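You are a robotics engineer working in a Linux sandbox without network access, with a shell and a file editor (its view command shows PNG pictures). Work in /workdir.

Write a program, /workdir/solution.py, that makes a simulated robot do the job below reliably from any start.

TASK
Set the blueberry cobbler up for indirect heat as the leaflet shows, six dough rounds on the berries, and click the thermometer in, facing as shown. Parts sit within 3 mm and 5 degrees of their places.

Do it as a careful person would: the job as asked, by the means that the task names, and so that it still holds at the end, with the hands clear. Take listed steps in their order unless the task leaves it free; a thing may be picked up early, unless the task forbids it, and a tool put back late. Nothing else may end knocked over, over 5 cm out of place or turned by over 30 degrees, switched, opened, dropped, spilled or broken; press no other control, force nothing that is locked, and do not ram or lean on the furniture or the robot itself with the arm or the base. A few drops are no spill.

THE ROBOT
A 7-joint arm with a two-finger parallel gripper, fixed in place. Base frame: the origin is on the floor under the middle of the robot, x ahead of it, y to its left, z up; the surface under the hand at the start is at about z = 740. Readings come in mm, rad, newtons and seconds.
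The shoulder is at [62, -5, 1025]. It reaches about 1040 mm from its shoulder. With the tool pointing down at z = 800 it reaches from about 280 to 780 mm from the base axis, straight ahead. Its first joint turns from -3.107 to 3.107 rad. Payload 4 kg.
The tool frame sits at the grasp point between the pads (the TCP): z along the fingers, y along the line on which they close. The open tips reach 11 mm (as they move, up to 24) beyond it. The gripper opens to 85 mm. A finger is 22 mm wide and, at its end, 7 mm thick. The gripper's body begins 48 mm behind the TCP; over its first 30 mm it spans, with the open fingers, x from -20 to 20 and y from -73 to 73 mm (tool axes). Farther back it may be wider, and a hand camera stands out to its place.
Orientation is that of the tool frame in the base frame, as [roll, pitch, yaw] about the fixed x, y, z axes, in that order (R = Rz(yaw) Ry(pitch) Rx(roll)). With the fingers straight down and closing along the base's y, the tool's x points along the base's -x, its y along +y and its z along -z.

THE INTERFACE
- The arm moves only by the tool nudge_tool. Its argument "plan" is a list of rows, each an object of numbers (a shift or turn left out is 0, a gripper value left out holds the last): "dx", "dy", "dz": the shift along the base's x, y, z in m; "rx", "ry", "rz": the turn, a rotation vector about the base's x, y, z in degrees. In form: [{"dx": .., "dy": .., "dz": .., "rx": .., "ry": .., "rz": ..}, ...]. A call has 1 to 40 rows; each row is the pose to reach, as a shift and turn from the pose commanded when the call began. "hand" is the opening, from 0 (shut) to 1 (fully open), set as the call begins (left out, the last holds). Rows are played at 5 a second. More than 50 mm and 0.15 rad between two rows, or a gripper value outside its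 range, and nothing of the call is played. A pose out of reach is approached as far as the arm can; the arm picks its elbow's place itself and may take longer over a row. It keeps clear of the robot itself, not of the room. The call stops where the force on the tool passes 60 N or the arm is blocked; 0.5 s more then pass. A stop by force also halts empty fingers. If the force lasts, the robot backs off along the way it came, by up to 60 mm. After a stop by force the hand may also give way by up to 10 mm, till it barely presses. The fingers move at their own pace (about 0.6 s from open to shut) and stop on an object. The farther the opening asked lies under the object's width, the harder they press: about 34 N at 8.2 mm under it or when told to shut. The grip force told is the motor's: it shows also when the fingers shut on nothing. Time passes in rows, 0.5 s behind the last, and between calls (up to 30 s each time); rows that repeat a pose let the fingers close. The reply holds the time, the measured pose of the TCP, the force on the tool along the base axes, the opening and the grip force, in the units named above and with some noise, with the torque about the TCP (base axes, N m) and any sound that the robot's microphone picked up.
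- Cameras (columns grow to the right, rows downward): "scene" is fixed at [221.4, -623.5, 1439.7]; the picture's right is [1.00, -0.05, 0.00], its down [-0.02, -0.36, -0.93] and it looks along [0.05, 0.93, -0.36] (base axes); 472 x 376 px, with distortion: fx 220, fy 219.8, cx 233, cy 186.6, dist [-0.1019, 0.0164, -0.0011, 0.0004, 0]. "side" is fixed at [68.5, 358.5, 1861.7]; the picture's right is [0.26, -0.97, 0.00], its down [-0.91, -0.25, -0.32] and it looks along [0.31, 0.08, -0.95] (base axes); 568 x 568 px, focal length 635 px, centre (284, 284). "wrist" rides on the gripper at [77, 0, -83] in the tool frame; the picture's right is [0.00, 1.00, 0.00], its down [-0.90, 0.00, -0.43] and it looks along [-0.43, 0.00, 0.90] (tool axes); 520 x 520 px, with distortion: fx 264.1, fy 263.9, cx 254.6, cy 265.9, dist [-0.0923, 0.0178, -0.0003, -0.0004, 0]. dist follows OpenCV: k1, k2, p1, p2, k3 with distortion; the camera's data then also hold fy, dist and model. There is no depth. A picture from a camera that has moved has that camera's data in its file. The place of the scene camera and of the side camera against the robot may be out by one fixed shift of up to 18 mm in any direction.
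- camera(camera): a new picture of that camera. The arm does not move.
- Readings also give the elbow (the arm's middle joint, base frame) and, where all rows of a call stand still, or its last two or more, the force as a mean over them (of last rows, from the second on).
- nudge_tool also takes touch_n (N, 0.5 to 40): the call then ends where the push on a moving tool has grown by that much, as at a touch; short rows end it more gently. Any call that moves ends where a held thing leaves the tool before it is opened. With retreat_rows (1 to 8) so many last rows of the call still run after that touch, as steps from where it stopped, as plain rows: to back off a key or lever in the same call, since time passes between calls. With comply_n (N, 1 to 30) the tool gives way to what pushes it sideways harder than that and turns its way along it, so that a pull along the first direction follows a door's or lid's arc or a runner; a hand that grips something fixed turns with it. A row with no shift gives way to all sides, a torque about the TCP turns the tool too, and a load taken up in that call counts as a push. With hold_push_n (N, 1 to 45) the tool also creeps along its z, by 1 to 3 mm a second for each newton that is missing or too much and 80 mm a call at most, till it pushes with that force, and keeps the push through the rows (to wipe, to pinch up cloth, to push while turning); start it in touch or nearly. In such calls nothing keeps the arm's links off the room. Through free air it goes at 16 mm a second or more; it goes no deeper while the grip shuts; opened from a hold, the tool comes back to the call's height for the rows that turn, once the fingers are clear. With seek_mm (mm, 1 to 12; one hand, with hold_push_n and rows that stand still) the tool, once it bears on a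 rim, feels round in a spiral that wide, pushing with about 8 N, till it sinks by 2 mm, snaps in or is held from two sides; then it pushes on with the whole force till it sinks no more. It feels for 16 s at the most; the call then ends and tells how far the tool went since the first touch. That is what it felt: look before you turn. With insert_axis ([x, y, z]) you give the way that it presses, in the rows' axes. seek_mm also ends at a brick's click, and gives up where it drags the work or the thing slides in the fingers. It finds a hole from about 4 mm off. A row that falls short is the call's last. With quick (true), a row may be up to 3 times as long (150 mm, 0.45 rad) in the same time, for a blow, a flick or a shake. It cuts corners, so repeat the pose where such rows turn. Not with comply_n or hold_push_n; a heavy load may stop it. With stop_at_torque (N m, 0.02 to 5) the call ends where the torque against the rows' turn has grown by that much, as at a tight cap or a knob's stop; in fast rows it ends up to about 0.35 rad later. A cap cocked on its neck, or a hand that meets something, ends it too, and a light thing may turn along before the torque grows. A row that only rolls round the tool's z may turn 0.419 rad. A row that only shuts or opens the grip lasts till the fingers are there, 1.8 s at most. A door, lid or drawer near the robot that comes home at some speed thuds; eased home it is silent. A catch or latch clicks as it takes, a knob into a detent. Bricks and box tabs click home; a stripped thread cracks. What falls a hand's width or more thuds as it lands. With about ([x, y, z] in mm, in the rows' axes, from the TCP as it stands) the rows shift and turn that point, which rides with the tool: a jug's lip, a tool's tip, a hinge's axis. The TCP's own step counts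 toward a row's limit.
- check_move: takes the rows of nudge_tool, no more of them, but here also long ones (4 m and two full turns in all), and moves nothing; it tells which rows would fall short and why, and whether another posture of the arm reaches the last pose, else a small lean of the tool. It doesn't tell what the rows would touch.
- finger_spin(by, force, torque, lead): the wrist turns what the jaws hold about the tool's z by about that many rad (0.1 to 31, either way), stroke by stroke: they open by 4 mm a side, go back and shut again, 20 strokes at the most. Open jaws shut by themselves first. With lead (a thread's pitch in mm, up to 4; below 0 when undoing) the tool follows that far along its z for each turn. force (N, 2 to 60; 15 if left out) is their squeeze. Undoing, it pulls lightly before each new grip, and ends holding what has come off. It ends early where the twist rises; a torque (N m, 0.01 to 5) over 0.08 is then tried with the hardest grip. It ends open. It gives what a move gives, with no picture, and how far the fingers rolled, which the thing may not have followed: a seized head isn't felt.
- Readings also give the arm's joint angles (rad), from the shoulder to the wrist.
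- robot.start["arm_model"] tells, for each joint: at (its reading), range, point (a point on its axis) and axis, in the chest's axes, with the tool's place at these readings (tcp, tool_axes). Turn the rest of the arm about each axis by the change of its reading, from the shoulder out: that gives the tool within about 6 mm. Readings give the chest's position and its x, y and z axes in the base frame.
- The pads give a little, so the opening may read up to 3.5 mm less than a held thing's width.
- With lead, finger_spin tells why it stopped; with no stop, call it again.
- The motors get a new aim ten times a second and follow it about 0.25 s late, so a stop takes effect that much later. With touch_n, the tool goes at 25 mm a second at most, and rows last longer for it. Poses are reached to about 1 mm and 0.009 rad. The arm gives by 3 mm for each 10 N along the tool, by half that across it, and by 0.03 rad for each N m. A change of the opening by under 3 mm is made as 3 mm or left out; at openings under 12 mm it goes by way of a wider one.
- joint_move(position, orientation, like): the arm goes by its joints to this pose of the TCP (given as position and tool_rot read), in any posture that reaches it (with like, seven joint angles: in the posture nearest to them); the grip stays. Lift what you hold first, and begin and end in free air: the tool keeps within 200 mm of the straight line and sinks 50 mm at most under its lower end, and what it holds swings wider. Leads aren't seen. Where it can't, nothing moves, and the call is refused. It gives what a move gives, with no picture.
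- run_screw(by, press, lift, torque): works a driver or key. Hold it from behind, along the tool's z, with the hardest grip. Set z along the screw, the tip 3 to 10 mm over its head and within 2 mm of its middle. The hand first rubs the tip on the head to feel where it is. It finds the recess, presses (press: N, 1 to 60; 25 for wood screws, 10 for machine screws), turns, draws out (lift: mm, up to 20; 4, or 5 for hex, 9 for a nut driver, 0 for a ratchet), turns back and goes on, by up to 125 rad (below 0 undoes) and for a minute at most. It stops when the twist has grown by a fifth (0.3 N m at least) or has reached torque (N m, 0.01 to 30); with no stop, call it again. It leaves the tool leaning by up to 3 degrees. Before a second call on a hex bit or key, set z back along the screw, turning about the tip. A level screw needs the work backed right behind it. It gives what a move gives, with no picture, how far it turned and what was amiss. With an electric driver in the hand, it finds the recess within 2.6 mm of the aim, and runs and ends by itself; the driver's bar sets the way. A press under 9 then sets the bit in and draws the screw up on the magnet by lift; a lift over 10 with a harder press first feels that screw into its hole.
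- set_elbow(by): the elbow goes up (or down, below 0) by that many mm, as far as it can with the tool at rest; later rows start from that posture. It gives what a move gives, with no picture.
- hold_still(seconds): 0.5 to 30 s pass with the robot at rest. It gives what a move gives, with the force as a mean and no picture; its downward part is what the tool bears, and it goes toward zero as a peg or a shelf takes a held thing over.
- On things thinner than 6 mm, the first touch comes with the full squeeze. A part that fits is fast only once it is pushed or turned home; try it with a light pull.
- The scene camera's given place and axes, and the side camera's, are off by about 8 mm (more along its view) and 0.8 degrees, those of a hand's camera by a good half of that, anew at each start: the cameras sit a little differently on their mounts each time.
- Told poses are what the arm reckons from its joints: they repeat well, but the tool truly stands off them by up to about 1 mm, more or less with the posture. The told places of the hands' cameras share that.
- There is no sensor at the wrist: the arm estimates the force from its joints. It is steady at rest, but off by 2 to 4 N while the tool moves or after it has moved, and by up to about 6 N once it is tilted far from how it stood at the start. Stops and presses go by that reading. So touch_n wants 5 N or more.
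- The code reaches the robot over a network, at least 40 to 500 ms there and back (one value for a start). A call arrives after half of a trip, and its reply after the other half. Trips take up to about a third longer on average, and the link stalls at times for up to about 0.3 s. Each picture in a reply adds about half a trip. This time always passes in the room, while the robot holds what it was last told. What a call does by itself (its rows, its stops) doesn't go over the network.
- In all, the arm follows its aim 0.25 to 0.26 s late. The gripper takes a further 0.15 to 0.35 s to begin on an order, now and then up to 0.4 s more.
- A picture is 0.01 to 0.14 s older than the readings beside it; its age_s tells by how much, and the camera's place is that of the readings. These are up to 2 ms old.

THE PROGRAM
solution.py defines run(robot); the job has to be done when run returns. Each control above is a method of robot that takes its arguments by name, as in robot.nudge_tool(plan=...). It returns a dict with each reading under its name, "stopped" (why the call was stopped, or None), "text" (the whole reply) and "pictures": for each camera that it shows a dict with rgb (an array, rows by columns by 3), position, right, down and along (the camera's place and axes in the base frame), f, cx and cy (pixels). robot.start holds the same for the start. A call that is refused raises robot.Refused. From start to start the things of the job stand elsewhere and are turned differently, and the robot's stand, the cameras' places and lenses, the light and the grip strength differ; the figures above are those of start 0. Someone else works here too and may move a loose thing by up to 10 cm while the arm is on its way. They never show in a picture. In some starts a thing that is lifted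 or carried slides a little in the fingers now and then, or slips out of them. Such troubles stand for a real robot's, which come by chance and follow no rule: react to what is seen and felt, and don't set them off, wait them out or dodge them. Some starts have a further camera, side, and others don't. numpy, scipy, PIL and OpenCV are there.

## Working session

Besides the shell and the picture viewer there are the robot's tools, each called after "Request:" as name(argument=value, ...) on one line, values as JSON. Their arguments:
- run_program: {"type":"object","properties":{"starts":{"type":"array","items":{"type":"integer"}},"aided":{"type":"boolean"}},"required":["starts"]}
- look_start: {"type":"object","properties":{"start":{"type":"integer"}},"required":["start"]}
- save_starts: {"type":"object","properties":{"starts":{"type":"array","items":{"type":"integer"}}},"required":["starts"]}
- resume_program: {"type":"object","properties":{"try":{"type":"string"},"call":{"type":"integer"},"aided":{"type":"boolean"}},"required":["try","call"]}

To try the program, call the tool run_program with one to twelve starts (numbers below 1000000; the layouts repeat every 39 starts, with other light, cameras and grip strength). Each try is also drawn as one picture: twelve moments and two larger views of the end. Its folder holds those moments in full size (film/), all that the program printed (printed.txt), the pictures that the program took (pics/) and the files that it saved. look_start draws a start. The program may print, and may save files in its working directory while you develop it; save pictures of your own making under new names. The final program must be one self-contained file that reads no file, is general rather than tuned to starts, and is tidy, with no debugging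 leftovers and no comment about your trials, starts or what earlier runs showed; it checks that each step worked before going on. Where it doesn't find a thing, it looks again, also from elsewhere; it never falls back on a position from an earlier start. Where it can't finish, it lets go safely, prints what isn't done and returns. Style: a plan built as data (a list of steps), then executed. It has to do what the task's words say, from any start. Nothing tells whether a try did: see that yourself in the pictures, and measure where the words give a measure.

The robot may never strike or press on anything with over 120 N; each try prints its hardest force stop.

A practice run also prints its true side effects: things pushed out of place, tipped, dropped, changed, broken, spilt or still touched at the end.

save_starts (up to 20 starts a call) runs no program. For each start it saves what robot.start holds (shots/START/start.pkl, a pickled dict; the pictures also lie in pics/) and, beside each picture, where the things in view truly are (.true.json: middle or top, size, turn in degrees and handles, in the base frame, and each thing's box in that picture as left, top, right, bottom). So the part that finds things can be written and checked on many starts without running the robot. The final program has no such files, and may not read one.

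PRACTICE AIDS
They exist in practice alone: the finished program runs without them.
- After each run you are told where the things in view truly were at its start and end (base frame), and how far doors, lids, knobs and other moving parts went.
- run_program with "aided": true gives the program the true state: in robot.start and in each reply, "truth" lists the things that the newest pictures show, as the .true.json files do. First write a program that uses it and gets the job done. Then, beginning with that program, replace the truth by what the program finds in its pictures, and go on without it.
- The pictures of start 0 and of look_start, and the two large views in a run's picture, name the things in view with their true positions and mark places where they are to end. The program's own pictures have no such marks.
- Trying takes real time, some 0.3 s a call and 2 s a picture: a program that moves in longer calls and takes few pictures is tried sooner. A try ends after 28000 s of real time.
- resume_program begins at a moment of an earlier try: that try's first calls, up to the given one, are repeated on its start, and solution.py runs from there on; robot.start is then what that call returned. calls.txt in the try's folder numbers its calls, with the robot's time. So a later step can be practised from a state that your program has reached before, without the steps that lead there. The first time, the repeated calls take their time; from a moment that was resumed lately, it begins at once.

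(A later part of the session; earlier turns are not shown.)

```bash
cd /workdir; cat src/p1_geometry.py src/p2_vision.py
```

```text
"""Sets the blueberry cobbler up for indirect heat, as the leaflet shows.

Lengths are in mm and angles in degrees (joint angles in rad). A pose is a 4 x 4 matrix in the base frame.
"""
import re
from collections import namedtuple
from contextlib import suppress
from functools import lru_cache
from itertools import product
from operator import itemgetter

import cv2
import numpy as np
from scipy import fft
from scipy.optimize import least_squares
from scipy.spatial.transform import Rotation


# ---------------------------------------------------------------------------------------------------- geometry

def vec(*values):
    return np.array(values, float)


UP = vec(0, 0, 1)


def unit(v):
    return v / (np.linalg.norm(v, axis=-1, keepdims=True) + 1e-12)


def wrap(angle):
    return (angle + 180) % 360 - 180


def both_ways(angle):
    """The short and the long way round to turn by an angle."""
    return wrap(angle), wrap(angle) - 360 * np.sign(wrap(angle))


def heading(v):
    return np.degrees(np.arctan2(v[1], v[0]))


def shift(x=0., y=0., z=0.):
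    pose = np.eye(4)
    pose[:3, 3] = x, y, z
    return pose


def turn(axis, angle):
    """A turn about "x", "y", "z" or a vector."""
    axis = np.eye(3)["xyz".index(axis)] if isinstance(axis, str) else unit(axis)
    pose = np.eye(4)
    pose[:3, :3] = cv2.Rodrigues(axis * np.radians(angle))[0]
    return pose


def twist(step):
    """The pose made of a shift (three values) and a rotation vector in degrees (three more)."""
    pose = shift(*step[:3])
    pose[:3, :3] = cv2.Rodrigues(np.radians(step[3:]))[0]
    return pose


def about(point, pose):
    """The motion `pose`, carried out about `point`."""
    return shift(*point) @ pose @ shift(*-point)


def inverse(pose):
    return np.linalg.inv(pose)


def apply(pose, points):
    return np.asarray(points, float) @ pose[:3, :3].T + pose[:3, 3]


def place(pose):
    return pose[:3, 3]


def yaw(pose):
    return heading(pose[:3, 0])


def tilt(pose):
    return np.degrees(np.arccos(np.clip(pose[2, 2], -1, 1)))


def level(pose):
    return shift(*place(pose)) @ turn("z", yaw(pose))


def rotation_between(a, b):
    """The rotation vector, in degrees about the base's axes, that turns pose a to pose b."""
    return Rotation.from_matrix(b[:3, :3] @ a[:3, :3].T).as_rotvec(degrees=True)


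def gap(a, b):
    """Distance and angle between two poses."""
    return np.linalg.norm(place(a) - place(b)), np.linalg.norm(rotation_between(a, b))


def blend(a, b, share):
    pose = twist(np.r_[0, 0, 0, rotation_between(a, b) * share]) @ a
    pose[:3, 3] = place(a) + (place(b) - place(a)) * share
    return pose


# ---------------------------------------------------------------------------------------------------- the robot

SHOULDER = vec(60, 0, 1024.8)
UPPER_ARM, FOREARM, WRIST_TO_TCP = 420.8, 314.3, 309.5
FULL_OPENING = 85.
CAMERA_TILT = 25.5
CAMERA = shift(77, 0, -83) @ turn("y", -CAMERA_TILT) @ turn("z", 90)


def bearing(point):
    return heading(point - SHOULDER)


def joints_for(tool):
    """The joint angles for a tool pose, with the elbow straight up."""
    w = place(tool) - WRIST_TO_TCP * tool[:3, 2] - SHOULDER
    q1 = np.arctan2(w[1], w[0])
    q4 = np.arccos(np.clip((w @ w - UPPER_ARM ** 2 - FOREARM ** 2) / (2 * UPPER_ARM * FOREARM), -1, 1))
    q2 = np.arctan2(np.hypot(w[0], w[1]), w[2]) - np.arctan2(FOREARM * np.sin(q4), UPPER_ARM + FOREARM * np.cos(q4))
    m = (turn("z", np.degrees(q1)) @ turn("y", np.degrees(q2 + q4))).T @ tool @ turn("z", 180)
    return vec(q1, q2, 0, q4, -np.arctan2(m[1, 2], m[0, 2]), np.arccos(np.clip(m[2, 2], -1, 1)),
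               -np.arctan2(m[2, 1], -m[2, 0]))


def tool_at(joints):
    q = np.degrees(joints)
    return (shift(*SHOULDER) @ turn("z", q[0]) @ turn("y", q[1]) @ shift(z=UPPER_ARM) @ turn("z", -q[2])
            @ turn("y", q[3]) @ shift(z=FOREARM) @ turn("z", -q[4]) @ turn("y", q[5]) @ turn("z", 180 - q[6])
            @ shift(z=WRIST_TO_TCP))


def ease(tool):
    """How far, in rad, the arm stays from the ends of its comfortable range at this pose. Below 0: out of reach."""
    q = joints_for(tool)
    return min(q[3] - .4, 2.45 - q[3], 2.0 - abs(q[4]), q[5] - .2, 1.98 - q[5], 2.8 - abs(q[6]))


def hand(towards, lean=0.):
    """The tool pointing down with its camera on the side `towards`, the fingers leaning that way by `lean`."""
    return turn("z", towards) @ turn("y", -lean) @ turn("x", 180)


def fingertip(opening):
    """How far the fingertips reach beyond the TCP."""
    return 10.3 + 57.15 * (np.sqrt(1 - ((opening / 2 - 5) / 57.15) ** 2) - .755)


def finger_sections(opening):
    """Cross-sections of a finger and its linkage: z, half the width in x, inner y and outer y."""
    y, z = opening / 2, fingertip(opening)
    return np.array([(z, 11, y, y + 7), (z - 3.6, 11, y, y + 7), (z - 10, 11, y, y + 13.5), (z - 32, 11, y, y + 14),
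                     (z - 38, 14, y, y + 17), (z - 56, 14, y - 4, y + 31), (-62, 20, 0, y / 2 + 52), (-78, 20, 0, 45)])


# ---------------------------------------------------------------------------------------------------- pictures

def warmth(rgb):
    return 250 * (rgb[..., :1] - rgb[..., 2:]) / (rgb.sum(-1, keepdims=True) + 40)


CUES = {
    "dark": lambda rgb: -rgb.mean(-1, keepdims=True),
    "bright": lambda rgb: rgb[..., :2].mean(-1, keepdims=True),
    "steel": lambda rgb: 2 * rgb[..., 2:],
    "dough": lambda rgb: rgb @ np.float32([[-.8], [2.1], [-.9]]),
    "warm": warmth,
    "blue": lambda rgb: -warmth(rgb),
    "any": lambda rgb: rgb / 3 ** .5,
}


def sample(image, pixels):
    """The picture's values at any array of pixel places; channels make the last axis."""
    flat = pixels.reshape(-1, pixels.shape[-2], 2).astype(np.float32)
    values = cv2.remap(image, flat, None, cv2.INTER_LINEAR, borderMode=cv2.BORDER_REPLICATE)
    return values.reshape(*pixels.shape[:-1], -1)


class Shot:
    """A picture of the wrist camera. `mount` is how the camera truly sits, against its told pose."""

    def __init__(self, picture, opening, mount):
        self.rgb = np.asarray(picture["rgb"], np.float32)
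        self.focal = vec(picture["f"], picture.get("fy", picture["f"]))
        self.centre = vec(picture["cx"], picture["cy"])
        self.distortion = vec(*picture.get("dist", np.zeros(5)))
        self.told = shift(*picture["position"])
        self.told[:3, :3] = Rotation.from_matrix(np.c_[picture["right"], picture["down"], picture["along"]]).as_matrix()
        self.tool = self.told @ inverse(CAMERA)
        self.opening = opening
        self.slopes = {}
        self.seat(mount)

    def seat(self, mount):
        """Takes on the camera's mount (None while unknown) and masks the hand out."""
        self.pose = self.told if mount is None else self.told @ mount
        self.eye = place(self.pose)
        self.free = np.zeros(self.rgb.shape[:2], np.uint8)
        self.free[5:-5, 5:-5] = 1
        rim = 56 if mount is None else 9
        blocks = [[(x, y, z) for x in (-24, 24) for y in (-40, 40) for z in (-48, -70)]]
        sections = finger_sections(self.opening)[:-1]
        for side in (-1, 1):
            for pair in zip(sections, sections[1:]):
                blocks.append([(x * half, side * y, z) for z, half, *ys in pair for y in ys for x in (-1, 1)])
        for block in blocks:
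            hull = cv2.convexHull(self.project(apply(self.tool, block)).astype(np.int32))
            cv2.fillConvexPoly(self.free, hull, 0)
            cv2.polylines(self.free, [hull], True, 0, rim)

    def project(self, points):
        c = (points - self.eye) @ self.pose[:3, :3]
        x, y = (c[..., i] / np.maximum(c[..., 2], 1) for i in (0, 1))
        k1, k2, p1, p2, k3 = self.distortion
        r2 = np.minimum(x * x + y * y, 4)
        g = 1 + r2 * (k1 + r2 * (k2 + r2 * k3))
        return self.centre + self.focal * np.stack([x * g + 2 * p1 * x * y + p2 * (r2 + 2 * x * x),
                                                    y * g + 2 * p2 * x * y + p1 * (r2 + 2 * y * y)], -1)

    def rays(self, pixels):
        """The lines of sight through pixels, in the camera's axes."""
        flat = ((pixels - self.centre) / self.focal).reshape(-1, 1, 2)
        ideal = cv2.undistortPointsIter(flat, np.eye(3), self.distortion, None, None, (3, 30, 1e-9))[:, 0]
        return unit(np.c_[ideal, np.ones(len(ideal))])

    def shows(self, pixels):
        column, row = (np.clip(pixels[..., i], 0, self.free.shape[1 - i] - 1).astype(int) for i in (0, 1))
        return self.free[row, column] > 0

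    def colours(self, points):
        """The colours of those of the points that are in view."""
        pixels = self.project(points)
        return sample(self.rgb, pixels)[self.shows(pixels)]

    def slope(self, cue, pixels, normals):
        """How steeply the cue falls along `normals`; for "any", how steeply the colour changes."""
        if cue not in self.slopes:
            image = cv2.GaussianBlur(CUES[cue](self.rgb), (0, 0), .6)
            self.slopes[cue] = [cv2.Sobel(image, cv2.CV_32F, *order, scale=-1 / 8) for order in ((1, 0), (0, 1))]
        fall = sum(sample(self.slopes[cue][i], pixels) * normals[:, None, i, None] for i in (0, 1))
        return np.linalg.norm(fall, axis=-1) if cue == "any" else fall[..., 0]


# ---------------------------------------------------------------------------------------------------- shapes

# Points along a part's edges, each with the edge's direction and the way outwards, in which the `cue` falls. A `rib`
# of that half-width falls on both sides. The edge is only seen where the line of sight, outwards over upwards, has
# a slope within `view`.
Edges = namedtuple("Edges", "points along outward cue rib view")
Shape = namedtuple("Shape", "name edges size symmetry")
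ALWAYS, FROM_INSIDE = (-np.inf, np.inf), (-np.inf, 0)


def line(a, b, cue, rib=0., view=ALWAYS, spacing=6.):
    a, b = vec(*a), vec(*b)
    count = max(2, int(np.linalg.norm(b - a) / spacing))
    along = np.tile(unit(b - a), (count, 1))
    points = a + (b - a) * ((np.arange(count) + .5) / count)[:, None]
    return Edges(points, along, unit(np.cross(along, UP)), cue, rib, view)


def arc(centre, radius, cue, rib=0., view=ALWAYS, span=(0, 360), spacing=2.):
    count = max(2, int(np.radians(span[1] - span[0]) * radius / spacing))
    angle = np.radians(span[0] + (span[1] - span[0]) * (np.arange(count) + .5) / count)
    outward = np.c_[np.cos(angle), np.sin(angle), 0 * angle]
    return Edges(vec(*centre) + radius * outward, np.cross(UP, outward), outward, cue, rib, view)


def join(*pieces):
    return Edges(*(np.vstack([piece[i] for piece in pieces]) for i in range(3)), *pieces[0][3:])


def outline(a, b, z, corner, *style):
    """A rectangle of half-sizes a and b with round corners."""
    pieces = []
    for k, (x, y) in enumerate([(a, b), (b, a)] * 2):
        quarter = turn("z", 90 * k)
        pieces.append(line(*apply(quarter, [(x, corner - y, z), (x, y - corner, z)]), *style, spacing=4.))
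        if corner:
            middle = apply(quarter, (x - corner, y - corner, z))
            pieces.append(arc(middle, corner, *style, span=(90 * k, 90 * k + 90), spacing=4.))
    return join(*pieces)


GRATE_TOP, SOCKET_TOP = 18., 34.
SOCKET_PLACE = vec(130.5, -78, SOCKET_TOP)
GRATE = Shape("grate", [
    outline(145.7, 95.9, 16.6, 0, "dark", 0, FROM_INSIDE),
    join(*[line((x, -62, 17.6), (x, 62, 17.6), "steel", 4.5, spacing=12.) for x in np.arange(-6, 7) * 20.1]),
], (146, 96, 26), 180)
SOCKET = Shape("socket", [arc((0, 0, 0), 10.3, "any", spacing=1.5), arc((0, 0, -2.2), 3.3, "dark", spacing=.8)],
               (11, 11, 0), 0)
SHIELD = Shape("heat shield", [
    outline(112.2, 77.2, 19.6, 9, "warm", 0, FROM_INSIDE),
    outline(113.5, 78.5, 19.8, 10, "bright", 1.1),
], (115, 80, 20), 180)
TRIVET = Shape("trivet", [
    outline(107, 72, 25.2, 0, "any", 1.4),
    join(*[line((x, -66, 28.2), (x, 66, 28.2), "any", 1.3, spacing=8.) for x in np.arange(-4, 5) * 22]),
], (110, 75, 30), 180)
DISH = Shape("dish", [
    outline(91, 62.7, 48.7, 21, "blue", 2.6),
    join(*[line((x, -14, 46), (x, 14, 46), "blue", 4., spacing=4.) for x in (-121, 121)],
         *[line((97 * s, y, 46), (110 * s, y, 46), "blue", 4., spacing=4.) for s in (-1, 1) for y in (-24, 24)]),
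], (127, 65, 52), 180)
ROUND = Shape("dough round", [
    arc((0, 0, 19.8), 20.75, "dough", 0, (-np.inf, -.2)),
    arc((0, 0, 12), 22.3, "dough", 0, (-.2, .12)),
    arc((0, 0, 2.8), 21.15, "dough", 0, (.12, np.inf)),
    arc((0, 0, 20.1), 19.6, "bright", 0, (.15, np.inf)),
], (22, 22, 20), 0)
HELD_ROUND = ROUND._replace(edges=[edges._replace(points=edges.points * (1, .84, 1)) for edges in ROUND.edges])
ROUND_FROM_AFAR = ROUND._replace(edges=[arc((0, 0, 19.5), 21, "dough")])
DIAL = Shape("dial", [arc((0, 0, 7), 21.3, "any")], (23, 23, 7), 0)
STEM = [line((25, 0, 0), (34, 0, 0), "any", 3.8, spacing=.7), line((42, 0, 0), (51, 0, 0), "any", 2.8, spacing=.7),
        join(*[line((38, 4.5 * s, 1), (38, 7.5 * s, 1), "any", 2.3, spacing=.5) for s in (-1, 1)])]
THERMOMETER = Shape("thermometer", DIAL.edges + STEM, (54, 23, 7), 360)
COLLAR = [join(*[line(*[(x, 8 * side * np.sin(b), 8 * np.cos(b)) for b in (a, a + .2)], "any")
                 for side in (-1, 1) for a in np.arange(*span, .2)]) for x, span in ((39.5, (.4, 1.3)), (34.5, (1.9, 2.6)))]
TIP = join(*[line((52.5, 2.5 * side, 0), (55.3, .3 * side, 0), "any", spacing=.4) for side in (-1, 1)])
HELD_THERMOMETER = THERMOMETER._replace(edges=[arc((0, 0, 7), 21, "any", spacing=4.), *STEM[:2], *COLLAR, TIP])
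BOARD = Shape("board", [outline(115, 65, 7.5, 0, "warm")], (115, 65, 8), 180)
BLOCK = Shape("block", [outline(30, 30, 22, 0, "any"), arc((0, 0, 22), 4, "dark", spacing=1.5)], (30, 30, 22), 90)
SHEET = [(-210, 0, 0), (210, 0, 0), (210, 135, 265), (-210, 135, 265)]
LEAFLET = Shape("leaflet", [line(SHEET[i], SHEET[(i + 1) % 4], "steel", spacing=12.) for i in range(4)],
                (210, 30, 265), 360)
LEAFLET_FOOT = LEAFLET._replace(edges=LEAFLET.edges[:1])


# ---------------------------------------------------------------------------------------------------- finding things

# `support` is the share of the edge in view that the pictures bear out, `doubt` the worst error to expect of the place.
Sighting = namedtuple("Sighting", "pose support doubt")
Match = namedtuple("Match", "shot points normals found weight")

FLAT = vec(30, 30, .01, .01, .01, 15)
LOOSE = vec(30, 30, 10, 15, 15, 15)
NO_SPIN = vec(1, 1, 1, 1, 1, .001)


def hidden(eye, points, blockers):
    """Which of the points lie behind the top of one of the blockers, given as (pose, size)."""
    behind = np.zeros(len(points), bool)
    for pose, (a, b, top) in blockers:
        start, ends = apply(inverse(pose), eye), apply(inverse(pose), points)
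        share = (top - start[2]) / np.minimum(ends[:, 2] - start[2], -1e-6)
        cross = start + (ends - start) * share[:, None]
        behind |= (share < 1) & (abs(cross[:, 0]) < a + 2) & (abs(cross[:, 1]) < b + 2)
    return behind


def match_edges(shot, edges, pose, reach, blockers=()):
    """Looks for each edge point in the picture, up to `reach` pixels to either side of where it should be."""
    points, along, outward = apply(pose, edges.points), edges.along @ pose[:3, :3].T, edges.outward @ pose[:3, :3].T
    pixels = shot.project(points)
    way = unit(shot.project(points + along) - pixels)
    normals = np.c_[way[:, 1], -way[:, 0]]
    normals *= np.where(((shot.project(points + outward) - pixels) * normals).sum(1) < 0, -1, 1)[:, None]
    across = unit(np.cross(along, points - shot.eye))
    half = abs(((shot.project(points + edges.rib * across) - pixels) * normals).sum(1))[:, None]
    seen = shot.shows(pixels + normals * (half + 1)) & shot.shows(pixels - normals * (half + 1))
    seen &= ~hidden(shot.eye, points, blockers)
    sight = shot.eye - points
    slant = (sight * outward).sum(1) / np.maximum(sight @ pose[:3, 2], 1e-6)
    seen &= (edges.view[0] < slant) & (slant < edges.view[1])
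    if not seen.any():
        return None
    pixels, normals, half = pixels[seen], normals[seen], half[seen]
    steps = np.arange(-reach - .5, reach + .6, .5)
    strength = shot.slope(edges.cue, pixels[:, None] + normals[:, None] * (steps + half)[..., None], normals)
    if edges.rib:
        other = shot.slope(edges.cue, pixels[:, None] + normals[:, None] * (steps - half)[..., None], -normals)
        strength = (np.sqrt(np.maximum(strength, 0) + 1) + np.sqrt(np.maximum(other, 0) + 1)) ** 2 / 4 - 1
    peaks = (strength[:, 1:-1] >= strength[:, :-2]) & (strength[:, 1:-1] > strength[:, 2:])
    best = np.argmax(peaks * strength[:, 1:-1] / (1 + (steps[1:-1] / reach) ** 2), 1)
    rows = np.arange(len(best))
    left, top, right = (strength[rows, best + k] for k in range(3))
    offset = steps[best + 1] + np.clip(.25 * (left - right) / np.minimum(left - 2 * top + right, -1e-6), -.5, .5)
    weight = peaks[rows, best] * np.clip((top - 1.5) / 3, 0, 1)
    return Match(shot, edges.points[seen], normals, (pixels * normals).sum(1) + offset, weight)


def misses(matches, pose):
    return np.concatenate([(m.shot.project(apply(pose, m.points)) * m.normals).sum(1) - m.found for m in matches])


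def fit(shape, shots, guess, freedom=FLAT, reach=6., blockers=(), pivot=None):
    """Moves a shape from `guess` onto its edges in the pictures. `freedom` tells how far it may be off: three shifts
    and three turns, in its own frame or that of the `pivot`."""
    pivot = guess if pivot is None else pivot
    rest = inverse(pivot) @ guess
    step = np.zeros(6)
    while True:
        pose = pivot @ twist(step) @ rest
        matches = [match_edges(shot, edges, pose, reach, blockers) for shot in shots for edges in shape.edges]
        matches = [m for m in matches if m is not None]
        if not matches:
            return Sighting(guess, 0., np.inf)
        weight = np.concatenate([m.weight for m in matches])
        miss = misses(matches, pose)
        slopes = np.stack([misses(matches, pivot @ twist(step + .05 * e) @ rest) - miss for e in np.eye(6)], 1) / .05
        change = np.zeros(6)
        for _ in range(4):
            trust = weight / (1 + ((miss + slopes @ change) / (reach / 3.5)) ** 2) ** 2
            normal = slopes.T * trust @ slopes + np.diag(freedom ** -2.)
            change = -np.linalg.solve(normal, slopes.T @ (trust * miss) + step / freedom ** 2)
        step += change
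        if reach <= 2:
            support = np.mean(weight * (abs(miss + slopes @ change) < 1))
            doubt = np.sqrt(np.linalg.eigvalsh(np.linalg.inv(normal)[:3, :3]).max())
            return Sighting(pivot @ twist(step) @ rest, support, doubt)
        reach *= .8


def plan_view(shots, cue, centre, extent, cell):
    """The direction of the cue's edges, as complex numbers, on a level grid about `centre`."""
    ticks = np.arange(-extent, extent, cell)
    grid = centre + np.stack([*np.meshgrid(ticks, ticks), np.zeros((len(ticks),) * 2)], -1)
    total, weights = 0, 1e-9
    for shot in shots:
        pixels = shot.project(grid)
        image = cv2.GaussianBlur(sample(cv2.GaussianBlur(CUES[cue](shot.rgb), (0, 0), .6), pixels), (0, 0), .6)
        fall = -(cv2.Sobel(image, cv2.CV_32F, 1, 0) + 1j * cv2.Sobel(image, cv2.CV_32F, 0, 1)) / 8
        if cue == "any":
            fall = (fall ** 2).sum(-1)
        sharpness = (shot.eye[2] - centre[2]) * 300 ** 2 / np.linalg.norm(grid - shot.eye, axis=-1) ** 3
        weight = shot.shows(pixels) * sharpness ** 2
        total = total + weight * fall / (abs(fall) + (16 if cue == "any" else 4))
        weights = weights + weight
    return total / weights


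def search(shape, shots, centre, radius, count, taken=()):
    """The likeliest level poses of a shape whose origin lies within `radius` of `centre`, at its height, and not in
    one of the `taken` places, given as (pose, size)."""
    cell = 3. if max(shape.size) > 80 else 2.
    extent = radius + np.hypot(*shape.size[:2]) + 10
    top = centre + UP * shape.edges[0].points[0, 2]
    views = {cue: plan_view(shots, cue, top, extent, cell) for cue in {edges.cue for edges in shape.edges}}
    side = len(next(iter(views.values())))
    size = (fft.next_fast_len(side),) * 2
    spectra = {cue: fft.fft2(view.astype(np.complex64), size) for cue, view in views.items()}
    best, angles = np.full((side, side), -1.), np.zeros((side, side))
    for angle in np.arange(0, max(shape.symmetry, 1), 1.2 * np.degrees(cell / np.hypot(*shape.size[:2])) * 1.5):
        product = 0
        for edges in shape.edges:
            spin = np.exp(1j * np.radians(angle))
            points, outward = (spin * (v[:, 0] + 1j * v[:, 1]) for v in (edges.points, edges.outward))
            template = np.zeros(size, np.complex64)
            for way in (outward, -outward) if edges.rib else (outward,):
                cells = (points + edges.rib * way) / cell
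                index = np.round(cells.imag).astype(int), np.round(cells.real).astype(int)
                np.add.at(template, index, (way ** 2 if edges.cue == "any" else way) / (2 if edges.rib else 1))
            product = product + spectra[edges.cue] * np.conj(fft.fft2(template))
        score = fft.ifft2(product).real[:side, :side]
        angles[score > best] = angle
        best = np.maximum(best, score)
    x, y = np.meshgrid(*[np.arange(side) * cell - extent] * 2)
    best[np.hypot(x, y) > radius] = -1
    for pose, size in taken:
        local = apply(inverse(pose), centre + np.stack([x, y, 0 * x], -1))
        best[(abs(local[..., :2]) < vec(*size[:2]) + min(shape.size[:2]) / 2).all(-1)] = -1
    poses = []
    for _ in range(count):
        at = np.unravel_index(best.argmax(), best.shape)
        if best[at] <= 0:
            break
        poses.append(shift(*centre + (x[at], y[at], 0)) @ turn("z", angles[at]))
        best[np.hypot(x - x[at], y - y[at]) < 15] = -1
    return poses


def best_shots(shots, shape, pose, count):
    """The shots that show a shape at this pose largest and most complete."""
    points = apply(pose, shape.edges[0].points)

    def worth(shot):
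        sight = shot.eye - place(pose)
        return shot.shows(shot.project(points)).mean() ** 3 * sight[2] / np.linalg.norm(sight) ** 3
    return sorted(shots, key=worth, reverse=True)[:count]


def best_fit(shape, shots, guesses, *how):
    return max((fit(shape, shots, guess, *how) for guess in guesses), key=lambda sighting: sighting.support,
               default=Sighting(None, 0., np.inf))


def top_colours(shot, pose, height, radius):
    rings = [arc((0, 0, height), radius * share, "any", spacing=1.).points for share in (.25, .5, .75, 1)]
    return shot.colours(apply(pose, np.vstack(rings)))


def is_dough(shot, pose):
    colours = top_colours(shot, pose, 20, 12)
    if not len(colours):
        return False
    red, green, blue = np.median(colours, 0)
    return green - blue > .05 * green and red - green < .6 * (green - blue)


def shows_print(shot, pose):
    """Whether the thermometer's side that the pose calls its top is the printed one rather than the plain back."""
    grey = top_colours(shot, pose, 7, 16).mean(1)
    return np.percentile(abs(np.diff(grey)), 93) > .08 * np.median(grey)


def plain_discs(shot, radius, height):
    """Poses that a plain disc at about this height would have, if it were one of the smooth ovals in the picture."""
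    image = cv2.GaussianBlur(shot.rgb, (0, 0), .8)
    rough = np.linalg.norm([cv2.Sobel(image, cv2.CV_32F, *order, scale=1 / 8) for order in ((1, 0), (0, 1))], axis=(0, 3))
    poses = []
    for limit in (2.5, 5):
        smooth = cv2.morphologyEx(np.uint8(rough < limit) * shot.free, cv2.MORPH_OPEN, np.ones((3, 3), np.uint8))
        for contour in cv2.findContours(smooth, cv2.RETR_LIST, cv2.CHAIN_APPROX_NONE)[0]:
            if not 40 < len(contour) < 400:
                continue
            rays = shot.rays(contour[:, 0].astype(float)) @ shot.pose[:3, :3].T
            sight = unit(rays.mean(0))
            far = (height - shot.eye[2]) / sight[2]
            if not 0 < far < 600:
                continue
            u = unit(np.cross(sight, (1, 0, 0)))
            v = np.cross(sight, u)
            flat = far * rays / (rays @ sight)[:, None] @ np.c_[u, v]
            (x, y), axes, angle = cv2.fitEllipse(flat.astype(np.float32))
            aligned = np.exp(-1j * np.radians(angle)) * (flat - (x, y)) @ (1, 1j)
            ragged = np.std(2 * np.hypot(aligned.real / axes[0], aligned.imag / axes[1]))
            minor, major = vec(*axes) + 4 * far / shot.focal[0]
            if ragged > .08 or abs(major / 2 / radius - 1) > .15:
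                continue
            aside = (u * np.cos(np.radians(angle)) + v * np.sin(np.radians(angle))) * np.sqrt(major ** 2 - minor ** 2)
            poses += [shift(*shot.eye + far * sight + x * u + y * v)
                      @ turn(np.cross(UP, normal), np.degrees(np.arccos(normal[2])))
                      for normal in (unit(side * aside - minor * sight) for side in (-1, 1)) if normal[2] > .6]
    return poses


def aim_stem(shots, dial):
    """Turns a lying thermometer about its dial to where the stem shows best, and tells how well it shows."""
    poses = np.array([dial @ turn("z", a) @ turn("y", b) for a in range(0, 360, 3) for b in (-8, 0, 8)])
    if tilt(dial) > 22:
        poses = poses[poses[:, 2, 0] > .85 * np.sin(np.radians(tilt(dial)))]
    total = 0
    for shot in shots:
        contrasts = []
        for edges in STEM:
            points = edges.points @ poses[:, :3, :3].transpose(0, 2, 1) + poses[:, None, :3, 3]
            along = edges.along @ poses[:, :3, :3].transpose(0, 2, 1)
            aside = unit(np.cross(along, points - shot.eye)) * (edges.rib + 2.2)
            middle, left, right = (sample(shot.rgb, shot.project(points + k * aside)) for k in (0, 1, -1))
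            ridge = np.maximum(((middle - left) * (middle - right)).sum(-1), 0) ** .5
            contrast = np.minimum(3 * ridge / ((middle + left + right).mean(-1) + 1), .6)
            contrasts.append((contrast * shot.shows(shot.project(points))).mean(1))
        total = total + np.mean(np.sqrt(contrasts), 0) ** 2 / len(shots)
    return poses[total.argmax()], total.max()


def fit_thermometer(shots, guess):
    """Fits a lying thermometer: the dial first, then the stem."""
    dial = fit(DIAL, shots, guess, vec(10, 10, 5, 5, 5, .01), 5.)
    pose, stem = aim_stem(shots, dial.pose)
    whole = fit(THERMOMETER, shots, pose, vec(10, 10, 5, 2, 2, 5), 3.)
    return whole._replace(support=(dial.support + whole.support) / 2 * min(stem / .25, 1))
```

```bash
cd /workdir; cat src/p2z_calib.py src/p3_room.py src/p4_arm.py src/p5_parts.py
```

```text
# ---------------------------------------------------------------------------------------------------- the camera's mount

def common_features(shots):
    """Features seen in two shots: the numbers of the shots and the lines of sight in each."""
    sift, matcher, features, pairs = cv2.SIFT_create(900, contrastThreshold=.02, enable_precise_upscale=True), cv2.BFMatcher(), {}, []
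    for i, shot in enumerate(shots):
        keys, looks = sift.detectAndCompute(shot.rgb.mean(-1).astype(np.uint8), shot.free)
        if len(keys) < 10:
            continue
        rays = shot.rays(np.array([key.pt for key in keys]))
        for j, (other_rays, other_looks) in features.items():
            pairs += [(i, j, rays[m.queryIdx], other_rays[m.trainIdx])
                      for m, second in matcher.knnMatch(looks, other_looks, 2) if m.distance < .7 * second.distance]
        features[i] = rays, looks
    return [np.array(column) for column in zip(*pairs)]


def find_mount(shots):
    """How the camera sits on the hand, from what several shots have in common."""
    first, second, rays_a, rays_b = common_features(shots)
    told = np.array([shot.told for shot in shots])

    def crossings(poses, use):
        """By how many pixels each pair of lines of sight misses, how far off the nearer end is, and at what angle."""
        i, j = first[use], second[use]
        a, b = np.einsum("nij,nj->ni", poses[i, :3, :3], rays_a[use]), np.einsum("nij,nj->ni", poses[j, :3, :3], rays_b[use])
        base, normal = poses[j, :3, 3] - poses[i, :3, 3], np.cross(a, b)
        sine = np.linalg.norm(normal, axis=1) + 1e-9
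        far_a, far_b = ((np.cross(base, ray) * normal).sum(1) / sine ** 2 for ray in (b, a))
        return (base * normal).sum(1) / sine / (np.hypot(far_a, far_b) + 1e-9) * shots[0].focal[0], np.minimum(far_a, far_b), sine

    miss, far, sine = crossings(told, slice(None))
    use = np.flatnonzero((abs(miss) < 20) & (far > 100) & (far < 900) & (sine > .1))
    step = np.zeros(6)
    for scale in (5, 2, 1):
        step = least_squares(lambda s: crossings(told @ twist(s), use)[0], step, loss="cauchy", f_scale=scale).x
    use = use[abs(crossings(told @ twist(step), use)[0]) < 1.2]
    use = use[::len(use) // 2500 + 1]

    def errors(x):
        """Each told pose may itself be slightly off: x holds the mount and then six values a shot."""
        slips = np.array([twist(slip * vec(.5, .5, .5, .05, .05, .05)) for slip in x[6:].reshape(-1, 6)])
        return np.r_[np.tanh(2 * crossings(told @ slips @ twist(x[:6]), use)[0]), x[6:], x[:6] / vec(8, 8, 8, 1, 1, 1)]
    return twist(least_squares(errors, np.r_[step, np.zeros(6 * len(shots))], max_nfev=15).x[:6])


# ---------------------------------------------------------------------------------------------------- room to move

# A box with round upright corners; with a `wall`, only a ring of that thickness.
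Solid = namedtuple("Solid", "pose half corner wall")


def slab(a, b, bottom, top, corner=0., wall=0., at=(0, 0)):
    return Solid(shift(*at, (bottom + top) / 2), vec(a, b, (top - bottom) / 2), corner, wall)


def posed(pose, solids):
    return [solid._replace(pose=pose @ solid.pose) for solid in solids]


def box_distance(excess):
    return np.linalg.norm(np.maximum(excess, 0), axis=-1) + np.minimum(excess.max(-1), 0)


def distance(solid, points):
    """How far the points lie outside a solid; inside it, below 0."""
    excess = abs((points - place(solid.pose)) @ solid.pose[:3, :3]) - solid.half
    sideways = box_distance(excess[..., :2] + solid.corner) - solid.corner
    if solid.wall:
        sideways = abs(sideways + solid.wall / 2) - solid.wall / 2
    return box_distance(np.stack([sideways, excess[..., 2]], -1))


def clearances(points, solids, horizon=60.):
    """The least distance of the points from each of the solids, as far as the horizon."""
    points = points.reshape(-1, 3)
    gaps = []
    for solid in solids:
        reach = abs(solid.pose[:3, :3]) @ solid.half + horizon
        near = points[(abs(points - place(solid.pose)) < reach).all(1)]
        gaps.append(min(distance(solid, near).min(), horizon) if len(near) else horizon)
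    return np.array(gaps)


def surface(solids, spacing):
    """Points all over the outside of the solids."""
    clouds = []
    for solid in solids:
        ticks = [np.linspace(-half, half, int(np.ceil(2 * half / spacing)) + 1) for half in solid.half]
        points = np.stack(np.meshgrid(*ticks), -1).reshape(-1, 3)
        points = points[(abs(points) > solid.half - 1e-6).any(1)]
        inner = np.clip(points[:, :2], solid.corner - solid.half[:2], solid.half[:2] - solid.corner)
        beyond = points[:, :2] - inner
        points[:, :2] = inner + unit(beyond) * np.minimum(np.linalg.norm(beyond, axis=1, keepdims=True), solid.corner)
        clouds.append(apply(solid.pose, points))
    return np.vstack(clouds)


HAND_BODY = surface([slab(46, 46, -350, -78, 46), slab(21, 17, -115, -77, at=(82, 0)),
                     slab(20, 20, -130, -85, at=(-37, 0)), slab(40, 46, -180, -125, 15, at=(40, 0))], 24)


@lru_cache
def hand_points(opening):
    """Points all over the hand, in the tool's frame."""
    sections = finger_sections(opening)
    sections = np.vstack([sections, (sections[1:] + sections[:-1]) / 2])
    return np.vstack([HAND_BODY, [(x * half, side * y, z) for z, half, *ys in sections for y in ys
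                                  for x in (-1, -.5, 0, .5, 1) for side in (-1, 1)]])


def swept(poses, points):
    return np.array([apply(pose, points) for pose in poses])


def backed(tool, by):
    """The tool drawn back as nearly upwards as it can go without the pads moving across their faces."""
    closing = tool[:3, 1]
    return shift(*by * unit(UP - closing[2] * closing)) @ tool


def risk(tool, opening, solids):
    """How awkward and tight it is to work at this pose: infinite where it is out of reach or the hand won't fit."""
    slack = min(ease(tool), ease(backed(tool, 60)))
    if slack < -.2:
        return np.inf
    gaps = clearances(apply(tool, hand_points(opening)), solids, 25.)
    if gaps.min() < 0:
        return np.inf
    return np.exp(-gaps / 3).sum() + .3 * np.exp(-slack / .1) + .02 * abs(joints_for(tool)[6])


# ---------------------------------------------------------------------------------------------------- the arm

class Trouble(Exception):
    """Something didn't go as planned. The step may be tried again."""


ROW_KEYS = "dx", "dy", "dz", "rx", "ry", "rz"
ROWS_A_SECOND, MOST_ROWS, TURN_SPEED = 5, 40, 38.


class Arm:
    def __init__(self, robot):
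        self.robot = robot
        self.mount = None
        self.clicked = False
        self.read(robot.start)

    def read(self, reply):
        self.reply = reply
        self.pose = shift(*reply["position"])
        self.pose[:3, :3] = Rotation.from_euler("xyz", reply["tool_rot"]).as_matrix()
        self.joints = vec(*reply["joint angles"])
        self.opening = reply["opening"]
        self.clicked |= bool(re.search(r"^heard.*(snap|click)", reply["text"], re.MULTILINE))

    def shoot(self):
        reply = self.robot.camera(camera="wrist")
        shot = Shot(reply["pictures"]["wrist"], self.opening, self.mount)
        dev_shot(self, reply, shot)  #dev
        return shot

    def nudge(self, poses, **options):
        """Plays the poses as rows and tells whether they ran to their end."""
        rows = [np.r_[(place(pose) - place(self.pose)) / 1000, rotation_between(self.pose, pose)] for pose in poses]
        self.read(self.robot.nudge_tool(plan=[dict(zip(ROW_KEYS, map(float, row))) for row in rows], **options))
        dev_nudge(self, poses, options)  #dev
        return not self.reply["stopped"] and "out of reach" not in self.reply["text"]

    def follow(self, poses, speed=200., **options):
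        """Goes through the poses, starting and stopping gently, and tells whether it got to the last."""
        poses = [self.pose, *poses]
        legs = [gap(a, b) for a, b in zip(poses, poses[1:])]
        clock = np.cumsum([0] + [max(length / speed, angle / TURN_SPEED, 1e-3) for length, angle in legs])
        needed = 1.5 * ROWS_A_SECOND * clock[-1]
        calls = int(np.ceil(needed / (MOST_ROWS - 1)))
        beats = np.linspace(0, 1, int(np.ceil(needed / calls)) + 1)[1:]
        for call in range(calls):
            times = (call + beats ** 2 * (3 - 2 * beats)) / calls * clock[-1]
            marks = np.minimum(np.interp(times, clock, range(len(poses))), len(legs) - 1e-9)
            rows = [blend(poses[int(mark)], poses[int(mark) + 1], mark % 1) for mark in marks]
            if not self.nudge(rows + rows[-1:], **options):
                return False
        return True

    def go(self, *poses, speed=200., **options):
        if not self.follow(poses, speed, **options):
            raise Trouble(f"the arm stopped short ({self.reply['stopped'] or 'out of reach'})")

    def swing(self, goal):
        """Goes by the joints to the posture with the elbow straight up."""
        joints = joints_for(goal)
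        angles = Rotation.from_matrix(goal[:3, :3]).as_euler("xyz")
        try:
            self.read(self.robot.joint_move(position=place(goal).tolist(), orientation=angles.tolist(),
                                            like=joints.tolist()))
        except self.robot.Refused:
            log("joint_move refused", place(goal), joints)  #dev
            self.go(*[tool_at(q) for q in np.linspace(self.joints, joints, 30)[1:]])
        if gap(self.pose, goal)[0] > 15:
            raise Trouble("the arm didn't get where it was sent")

    def set_opening(self, opening):
        for _ in range(3):
            if self.nudge([self.pose] * 3, hand=opening / FULL_OPENING):
                break


# ---------------------------------------------------------------------------------------------------- parts and grips

# `tool` is the tool's pose in the part's frame. The fingers come in at the opening `enter`, are told to go to `shut`,
# then read within `reads`, and let go at `leave`.
Grip = namedtuple("Grip", "tool enter shut reads leave cost")
LEANS = (0, 12, -12, 24, 35, 45)
UPRIGHT = turn("y", 90)


def pads(orientation, spot, width, ahead=0.):
    """The tool with its fingertips, `width` apart, at `spot`, and then moved `ahead` along their ends."""
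    return shift(*spot) @ orientation @ shift(x=ahead, z=-fingertip(width))


def sine(angle):
    return np.sin(np.radians(angle))


SHIELD_GRIPS = [
    Grip(pads(hand(along + back, lean), (*wall, 5 + abs(sine(lean)) * (11 - 12 * abs(sine(lean)))), 3, 12 * sine(lean)),
         25, 0, (1.5, 7), 25, cost + abs(lean) / 150)
    for wall, along, cost in (((0, -78.5), 0, 0), ((113.5, 0), 90, .3)) for back in (0, 180) for lean in LEANS]
TRIVET_GRIPS = [Grip(pads(hand(90, lean), (0, 0, 22), 48), 55, 30, (44, 51), 55, abs(lean) / 100) for lean in LEANS]
DISH_GRIPS = [
    Grip(pads(turn("x", 13) @ hand(towards, lean), (0, -59, 32.6 + 11 * abs(sine(lean))), 4),
         25, 0, (2, 12), 25, abs(lean) / 40)
    for towards in (0, 180) for lean in (0, 10, -10, 20)]
ROUND_GRIPS = [Grip(pads(hand(0, lean), (0, 0, 12), 38, 8 * sine(lean)), enter, 34.5, (33, 41), 46.5, cost + abs(lean) / 100)
               for enter, cost in ((58, 0), (50, .3)) for lean in LEANS]
RIM_GRIPS = [Grip(pads(hand(towards, lean), (0, 0, max(-3.5, 11 * abs(sine(lean)) - 10)), 46, 7 * sine(lean)),
                  enter, 30, (42, 49), 58, cost + abs(lean) / 100 + abs(sine(towards)) / 4)
             for enter, cost in ((60, 0), (53, .3)) for towards in (0, 25, -25, 180, 155, -155, 45, -45, 135, -135)
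             for lean in (*LEANS, 55, 65)]
STANDING_GRIPS = [Grip(pads(hand(0, lean), (7, 0, 2.5), 46), opening, 30, (42, 49), opening, cost + narrow)
                  for lean, cost in ((50, 0), (42, .2), (56, .2)) for opening, narrow in ((60, 0), (53, .2))]
FACE_GRIPS = [Grip(inverse(UPRIGHT) @ pads(hand(towards, lean), (0, 0, 7), 14), 34, 0, (11, 18), 34, abs(lean) / 60)
              for towards in (90, -90) for lean in (0, 12, -12, 24, 35)]

# How a held part may slip: from one of the `guesses` on, with a `freedom` as in `fit`. A
# slip is made up for once a shift or turn passes its `notice`; those without one vanish as the part is set down.
Slipping = namedtuple("Slipping", "shape guesses freedom notice")
NEVER = np.inf
WALL_SLIPS = [shift(x=-6), shift(x=6), shift(z=6), *[turn("x", angle) for angle in (-18, -12, -6, 6, 12, 18)],
              *[turn("y", sign * angle) for angle in range(4, 41, 4) for sign in (-1, 1)]]
DIAL_SLIPS = [*[shift(**{axis: by}) for axis in "xz" for by in (-5, 5)],
              *[turn("y", pitch) @ turn("z", spin) for pitch in range(-30, 31, 10) for spin in range(-21, 22, 7)]]
SHIELD_SLIPPING = Slipping(SHIELD, WALL_SLIPS, vec(3, .5, 3, 5, 5, .5), vec(2.7, NEVER, 2.7, NEVER, 3, NEVER))
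TRIVET_SLIPPING = SHIELD_SLIPPING._replace(shape=TRIVET)
DISH_SLIPPING = SHIELD_SLIPPING._replace(shape=DISH)
DIAL_SLIPPING = Slipping(HELD_THERMOMETER, DIAL_SLIPS, vec(2, .5, 2, 1, 3, 3), vec(2.7, NEVER, 2.7, NEVER, 3.5, 2.5))

# `afar` is the shape to search for and `sure` the support that counts as seen. `levels` are the heights over the
# table at which the part may lie flat; the last is the one in the stack.
Part = namedtuple("Part", "shape afar sure levels solids grips slipping", defaults=((), None))

GRATE_PART = Part(GRATE, GRATE, .5, (0,), [
    slab(146, 96, 0, GRATE_TOP), slab(10.5, 10.5, 0, SOCKET_TOP, 10.5, at=SOCKET_PLACE[:2]),
    *[slab(14, 14, 0, 26, at=(x - 14, y)) for x in (-110, 110) for y in (-75, 75)]])
SHIELD_PART = Part(SHIELD, SHIELD, .7, (0, 17.4), [slab(115, 80, 0, 3, 10), slab(115, 80, 0, 20, 10, 3)],
                   SHIELD_GRIPS, SHIELD_SLIPPING)
TRIVET_PART = Part(TRIVET, TRIVET, .7, (0, 21.2), [slab(109.5, 74.5, 0, 30)], TRIVET_GRIPS, TRIVET_SLIPPING)
DISH_PART = Part(DISH, DISH, .48, (0, 51.2), [
    slab(88, 59, 0, 34, 20), slab(94, 65.5, 0, 50.5, 24, 5.7), *[slab(15, 28, 42, 50, at=(x, 0)) for x in (-112, 112)]],
    DISH_GRIPS, DISH_SLIPPING)
ROUND_PART = Part(ROUND, ROUND_FROM_AFAR, .5, (0, 8, 17.4, 85.2), [slab(22, 22, 0, 20, 22)], ROUND_GRIPS)
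THERMOMETER_PART = Part(THERMOMETER, DIAL, .62, (7.7, 15.7, 25.1), [
    slab(23, 23, -7.5, 7.5, 23), slab(16, 4, -4, 4, at=(39, 0)), slab(3, 8, -7.5, 7.5, at=(37, 0))],
    RIM_GRIPS, DIAL_SLIPPING)
BOARD_PART = Part(BOARD, BOARD, .45, (0,), [slab(115, 65, 0, 8)])
BLOCK_PART = Part(BLOCK, BLOCK, .85, (0,), [slab(30, 30, 0, 22)])
LEAFLET_PART = Part(LEAFLET, LEAFLET_FOOT, .7, (2,), [
    Solid(turn("x", 63) @ shift(0, 149, -20), vec(214, 152, 22), 0, 0), slab(214, 60, 0, 140, at=(0, 135))])


class Thing:
    """A part on the table. `spot` is its place on the grate once its turn has come."""

    def __init__(self, part, pose=None):
        self.part, self.pose, self.spot = part, pose, None
        self.name = part.shape.name
        self.small = min(part.shape.size[:2]) < 30

    def solids(self):
        return posed(self.pose, self.part.solids)

    def top(self):
        return apply(self.pose, (0, 0, self.part.shape.size[2]))

    def footprint(self):
        return self.pose, self.part.shape.size

    def spins(self):
        """The turns that leave the thing looking the same."""
        return [turn("z", angle) for angle in np.arange(0, 360, self.part.shape.symmetry or 7.5)]

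    def turned_like(self, other):
        """Of the poses that leave the thing looking the same, the one nearest to the other pose."""
        return min((self.pose @ spin for spin in self.spins()), key=lambda pose: gap(pose, other)[1])
```

```bash
cd /workdir; cat src/p6_looking.py src/p8_plan.py
```

```text
# ---------------------------------------------------------------------------------------------------- looking about

TABLE_HEIGHT = 740.
WANTED = [(LEAFLET_PART, False), (SHIELD_PART, True), (DISH_PART, True), (TRIVET_PART, True), *[(ROUND_PART, True)] * 6,
          (THERMOMETER_PART, True), (BLOCK_PART, False), (BOARD_PART, False)]
# Views of the grate, as spin and slant; spots to look at, along the grate and away from the robot.
GRATE_VIEWS = (-100, 0), (-50, 25), (0, 0), (45, -20), (95, 0)
FIRST_SPOTS = (300, -10), (0, -150), (-280, -110)
ALL_SPOTS = (-360, 40), (-330, -200), (0, -220), (330, -200), (360, 110), (0, 0)


def raised(tool, lift):
    inward = unit((SHOULDER - place(tool)) * (1, 1, 0))
    return max((shift(*lift * (UP + k * inward)) @ tool for k in (0, .5, 1)), key=lambda pose: min(ease(pose), 0))


class Bench:
    """What is known of the table, and the moves of the empty hand that find it out."""

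    def __init__(self, robot):
        self.arm = Arm(robot)
        self.table = TABLE_HEIGHT
        self.things, self.walls = [], []
        self.grate = self.area = None

    def all_of(self, part):
        return [thing for thing in self.things if thing.part is part]

    def solids(self, but=None):
        fixed = [slab(2000, 2000, self.table - 50, self.table), slab(60, 60, 0, SHOULDER[2] + 70, 60, at=SHOULDER[:2])]
        return fixed + self.walls + [solid for thing in self.things if thing is not but for solid in thing.solids()]

    def front(self):
        """The grate's pose, turned so that y points away from the robot."""
        away = self.grate.pose[:3, 1] @ (place(self.grate.pose) - SHOULDER) > 0
        return self.grate.pose @ turn("z", 0 if away else 180)

    def room(self, tools):
        return clearances(swept(tools, hand_points(round(self.arm.opening))), self.solids()).min()

    def travel(self, goal):
        start = self.arm.pose
        needed = min(30, self.room([start]) - 3, self.room([goal]) - 3)
        length, angle = gap(start, goal)
        if length < 130 and angle < 20 and self.room([blend(start, goal, k / 8) for k in range(8)]) > needed:
            return self.arm.go(goal)
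        for lift in (0, 60, 130, 200):
            first, last = raised(start, lift), raised(goal, lift)
            joints = joints_for(first) if lift else self.arm.joints
            if self.room([tool_at(q) for q in np.linspace(joints, joints_for(last), 24)]) > needed:
                break
        if lift:
            self.arm.go(first)
        self.arm.swing(last)
        if lift:
            self.arm.go(goal)

    def view(self, target, height, spin=0., slant=0., aside=0.):
        """A shot of the target, from as nearly straight above as the arm and the room allow."""
        azimuth = bearing(target)
        sideways = turn("z", azimuth)[:3, 1]
        for outward in (0, 6, -6, 12, -12, 18, -18, 24, -24, 30, 36, 42):
            for more in (0, 35, -35):
                tool = turn(sideways, -outward) @ hand(azimuth + spin + more, 10 + slant)
                sight = (tool @ turn("y", -10))[:3, 2]
                tool[:3, 3] = target - height * sight + aside * sideways - apply(tool, place(CAMERA))
                if ease(tool) > .03 and self.room([tool]) > 25:
                    self.travel(tool)
                    return self.arm.shoot()
        raise Trouble("there is no way to look there")

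    def views(self, spots, height):
        shots = []
        for target in apply(self.front(), [(*spot, 0) for spot in spots]):
            with suppress(Trouble):
                shots.append(self.view(target, height))
        return shots

    def sight(self, thing, shots, guess):
        """Fits a thing from a guess; one that seems to lie flat on something is fitted as lying flat."""
        shape = thing.part.shape
        spin = 1 if shape.symmetry else NO_SPIN
        if shape is THERMOMETER:
            loose = fit_thermometer(shots, guess)
        elif shape is LEAFLET:
            return fit(shape, shots, guess, vec(30, 30, 3, 1, 1, 10), 10.)
        else:
            loose = fit(shape, shots, guess, LOOSE * spin)
        if shape is ROUND and not is_dough(shots[0], loose.pose):
            loose = loose._replace(support=.68 * loose.support)
        drop = min(self.table + vec(*thing.part.levels) - loose.pose[2, 3], key=abs)
        if abs(drop) < 4 and tilt(loose.pose) < (9 if thing.small else 3):
            flat = fit(shape, shots, shift(z=drop) @ level(loose.pose), FLAT * spin, 3.)
            if flat.support > loose.support - .1:
                return loose._replace(pose=flat.pose)
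        return loose

    def seek(self, thing, shots, centre, radius):
        """The pose of a thing within `radius` of `centre`, or None where the shots don't show it."""
        part = thing.part
        others = [other for other in self.things if other is not thing and other.part is not BOARD_PART
                  and (thing.small or not other.small)]
        guesses = [] if thing.pose is None else [thing.pose]
        for height in part.levels[:1] if thing.pose is None else part.levels:
            taken = [other.footprint() for other in others if abs(other.pose[2, 3] - self.table - height) < 12]
            guesses += search(part.afar, shots, vec(*centre[:2], self.table + height), radius, 3, taken)
        if part is THERMOMETER_PART:
            guesses += [face @ shift(z=-7) for shot in shots for face in plain_discs(shot, 21.3, self.table + 19)
                        if np.linalg.norm((place(face) - centre)[:2]) < radius]
        sightings = [self.sight(thing, best_shots(shots, part.shape, guess, 2), guess) for guess in guesses]
        dev_seek(thing, sightings)  #dev
        sightings = [sighting for sighting in sightings if sighting.support > part.sure and sighting.doubt < 4
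                     and not any(other.small and gap(other.pose, sighting.pose)[0] < 19 for other in others)]
        return max(sightings, key=lambda sighting: sighting.support).pose if sightings else None

    def locate(self, thing):
        """Looks at a thing from above and returns the shots. Where it has gone, looks nearby and then everywhere."""
        wider = [[apply(inverse(self.front()), place(thing.pose))[:2]], ALL_SPOTS]
        for _ in range(5):
            shots = ([self.view(thing.top(), 190, aside=aside) for aside in (-60, 60)] if thing.small
                     else [self.view(thing.top(), 250)])
            pose = self.seek(thing, shots, place(thing.pose), 110)
            if pose is not None and gap(pose, thing.pose)[0] < 30:
                thing.pose = pose
                return shots
            while pose is None and wider:
                pose = self.seek(thing, shots + self.views(wider.pop(0), 340), place(self.grate.pose), 600)
            if pose is None:
                break
            thing.pose = pose
        raise Trouble(f"the {thing.name} isn't to be found")

    def find_grate(self):
        """Looks out over the table in one direction after another, and returns the shots."""
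        start = bearing(place(self.arm.pose))
        foot = vec(*SHOULDER[:2], self.table)
        shots = []
        for azimuth in sorted(range(-75, 76, 30), key=lambda azimuth: abs(azimuth - .65 * start)):
            ahead, tool = turn("z", azimuth)[:3, 0], hand(azimuth, 25)
            tool[:3, 3] = foot + 480 * ahead + 500 * UP - apply(tool, place(CAMERA))
            self.travel(tool)
            shot = self.arm.shoot()
            shots.append(shot)
            best = best_fit(GRATE, [shot], search(GRATE, [shot], foot + 620 * ahead, 350, 3), vec(30, 30, 10, 1, 1, 15))
            log("far view", azimuth, best.support)  #dev
            if best.support > .8 and shot.shows(shot.project(apply(best.pose, GRATE.edges[0].points))).mean() > .8:
                self.grate = Thing(GRATE_PART, level(best.pose))
                self.things = [self.grate]
                return shots
        raise Trouble("the grate isn't to be found")

    def survey(self):
        """Finds the grate, how the camera sits on the hand, and all the other things."""
        self.arm.mount, self.things, self.walls = None, [], []
        shots = self.find_grate()
        close = [self.view(self.grate.top(), 315, spin, slant) for spin, slant in GRATE_VIEWS]
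        shots += close + self.views(FIRST_SPOTS, 420)
        self.arm.mount = find_mount(shots)
        for shot in shots:
            shot.seat(self.arm.mount)
        grate = fit(GRATE, close, self.grate.pose, vec(30, 30, 10, .01, .01, 15), 10.)
        grate = best_fit(GRATE, close, [grate.pose @ shift(x) for x in (-20, 0, 20)], vec(30, 30, 10, .01, .01, 15))
        ends = [level(grate.pose) @ spin for spin in self.grate.spins()]
        sockets = [fit(SOCKET, close, end @ shift(*SOCKET_PLACE), vec(1, 1, .1, .01, .01, .01), 3.).support for end in ends]
        log("grate", place(grate.pose), yaw(grate.pose), grate.support, sockets, len(shots))  #dev
        if grate.support < GRATE_PART.sure or max(sockets) < min(sockets) + .15:
            raise Trouble("the grate and its socket don't show clearly")
        self.grate.pose = ends[np.argmax(sockets)]
        self.table = self.grate.pose[2, 3]
        further = [ALL_SPOTS]
        for part, needed in WANTED:
            thing = Thing(part)
            pose = self.seek(thing, shots, place(self.grate.pose), 560)
            if pose is None and needed and further:
                shots += self.views(further.pop(), 320)
                pose = self.seek(thing, shots, place(self.grate.pose), 600)
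            if pose is not None:
                thing.pose = pose
                self.things.append(thing)
                dev_truth("found", thing)  #dev
            elif needed:
                raise Trouble(f"a {thing.name} isn't to be found")
        self.fence_off()

    def fence_off(self):
        """The table is known to reach under all the things; what stands beyond them to the sides isn't known."""
        points = np.vstack([surface(thing.solids(), 30) for thing in self.things])
        self.area = cv2.convexHull(points[:, :2].astype(np.float32))
        along = apply(inverse(self.grate.pose), points)[:, 0]
        self.walls = posed(self.grate.pose, [slab(200, 600, 0, 330, at=(x, 0)) for x in (along.min() - 270, along.max() + 270)])


# ---------------------------------------------------------------------------------------------------- the plan

Step = namedtuple("Step", "aim action arguments", defaults=((),))
PLAN = [
    Step("finding the grate and the parts", Job.survey),
    Step("freeing the parts to be lifted", Job.clear_parts),
    Step("the heat shield on the grate", Job.stack, (SHIELD_PART,)),
    Step("the trivet in the shield", Job.stack, (TRIVET_PART,)),
    Step("the dish on the trivet", Job.stack, (DISH_PART,)),
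    *[Step(f"the {row} {column} dough round", Job.stack, (ROUND_PART, (x, y)))
      for row, y in (("front", -28), ("back", 28)) for column, x in (("middle", 0), ("left", -56), ("right", 56))],
    Step("the thermometer clicked in, facing the front", Job.click_in),
    Step("the last look over the cobbler", Job.look_over),
]
ATTEMPTS = 6


def carry_out(job, step):
    for _ in range(ATTEMPTS):
        try:
            step.action(job, *step.arguments)
            return True
        except (Trouble, job.arm.robot.Refused) as trouble:
            print(f"Trouble with {step.aim}: {trouble}.")
            job.let_go()
    return False


def run(robot):
    job = Job(robot)
    plan = dev_start(job, PLAN)  #dev
    for number, step in enumerate(PLAN):
        if step not in plan: continue  #dev
        dev_step(job, step)  #dev
        if not carry_out(job, step):
            print("Not done: " + "; ".join(step.aim for step in PLAN[number:]) + ".")
            return
    dev_step(job, None)  #dev
    print("Done.")
```

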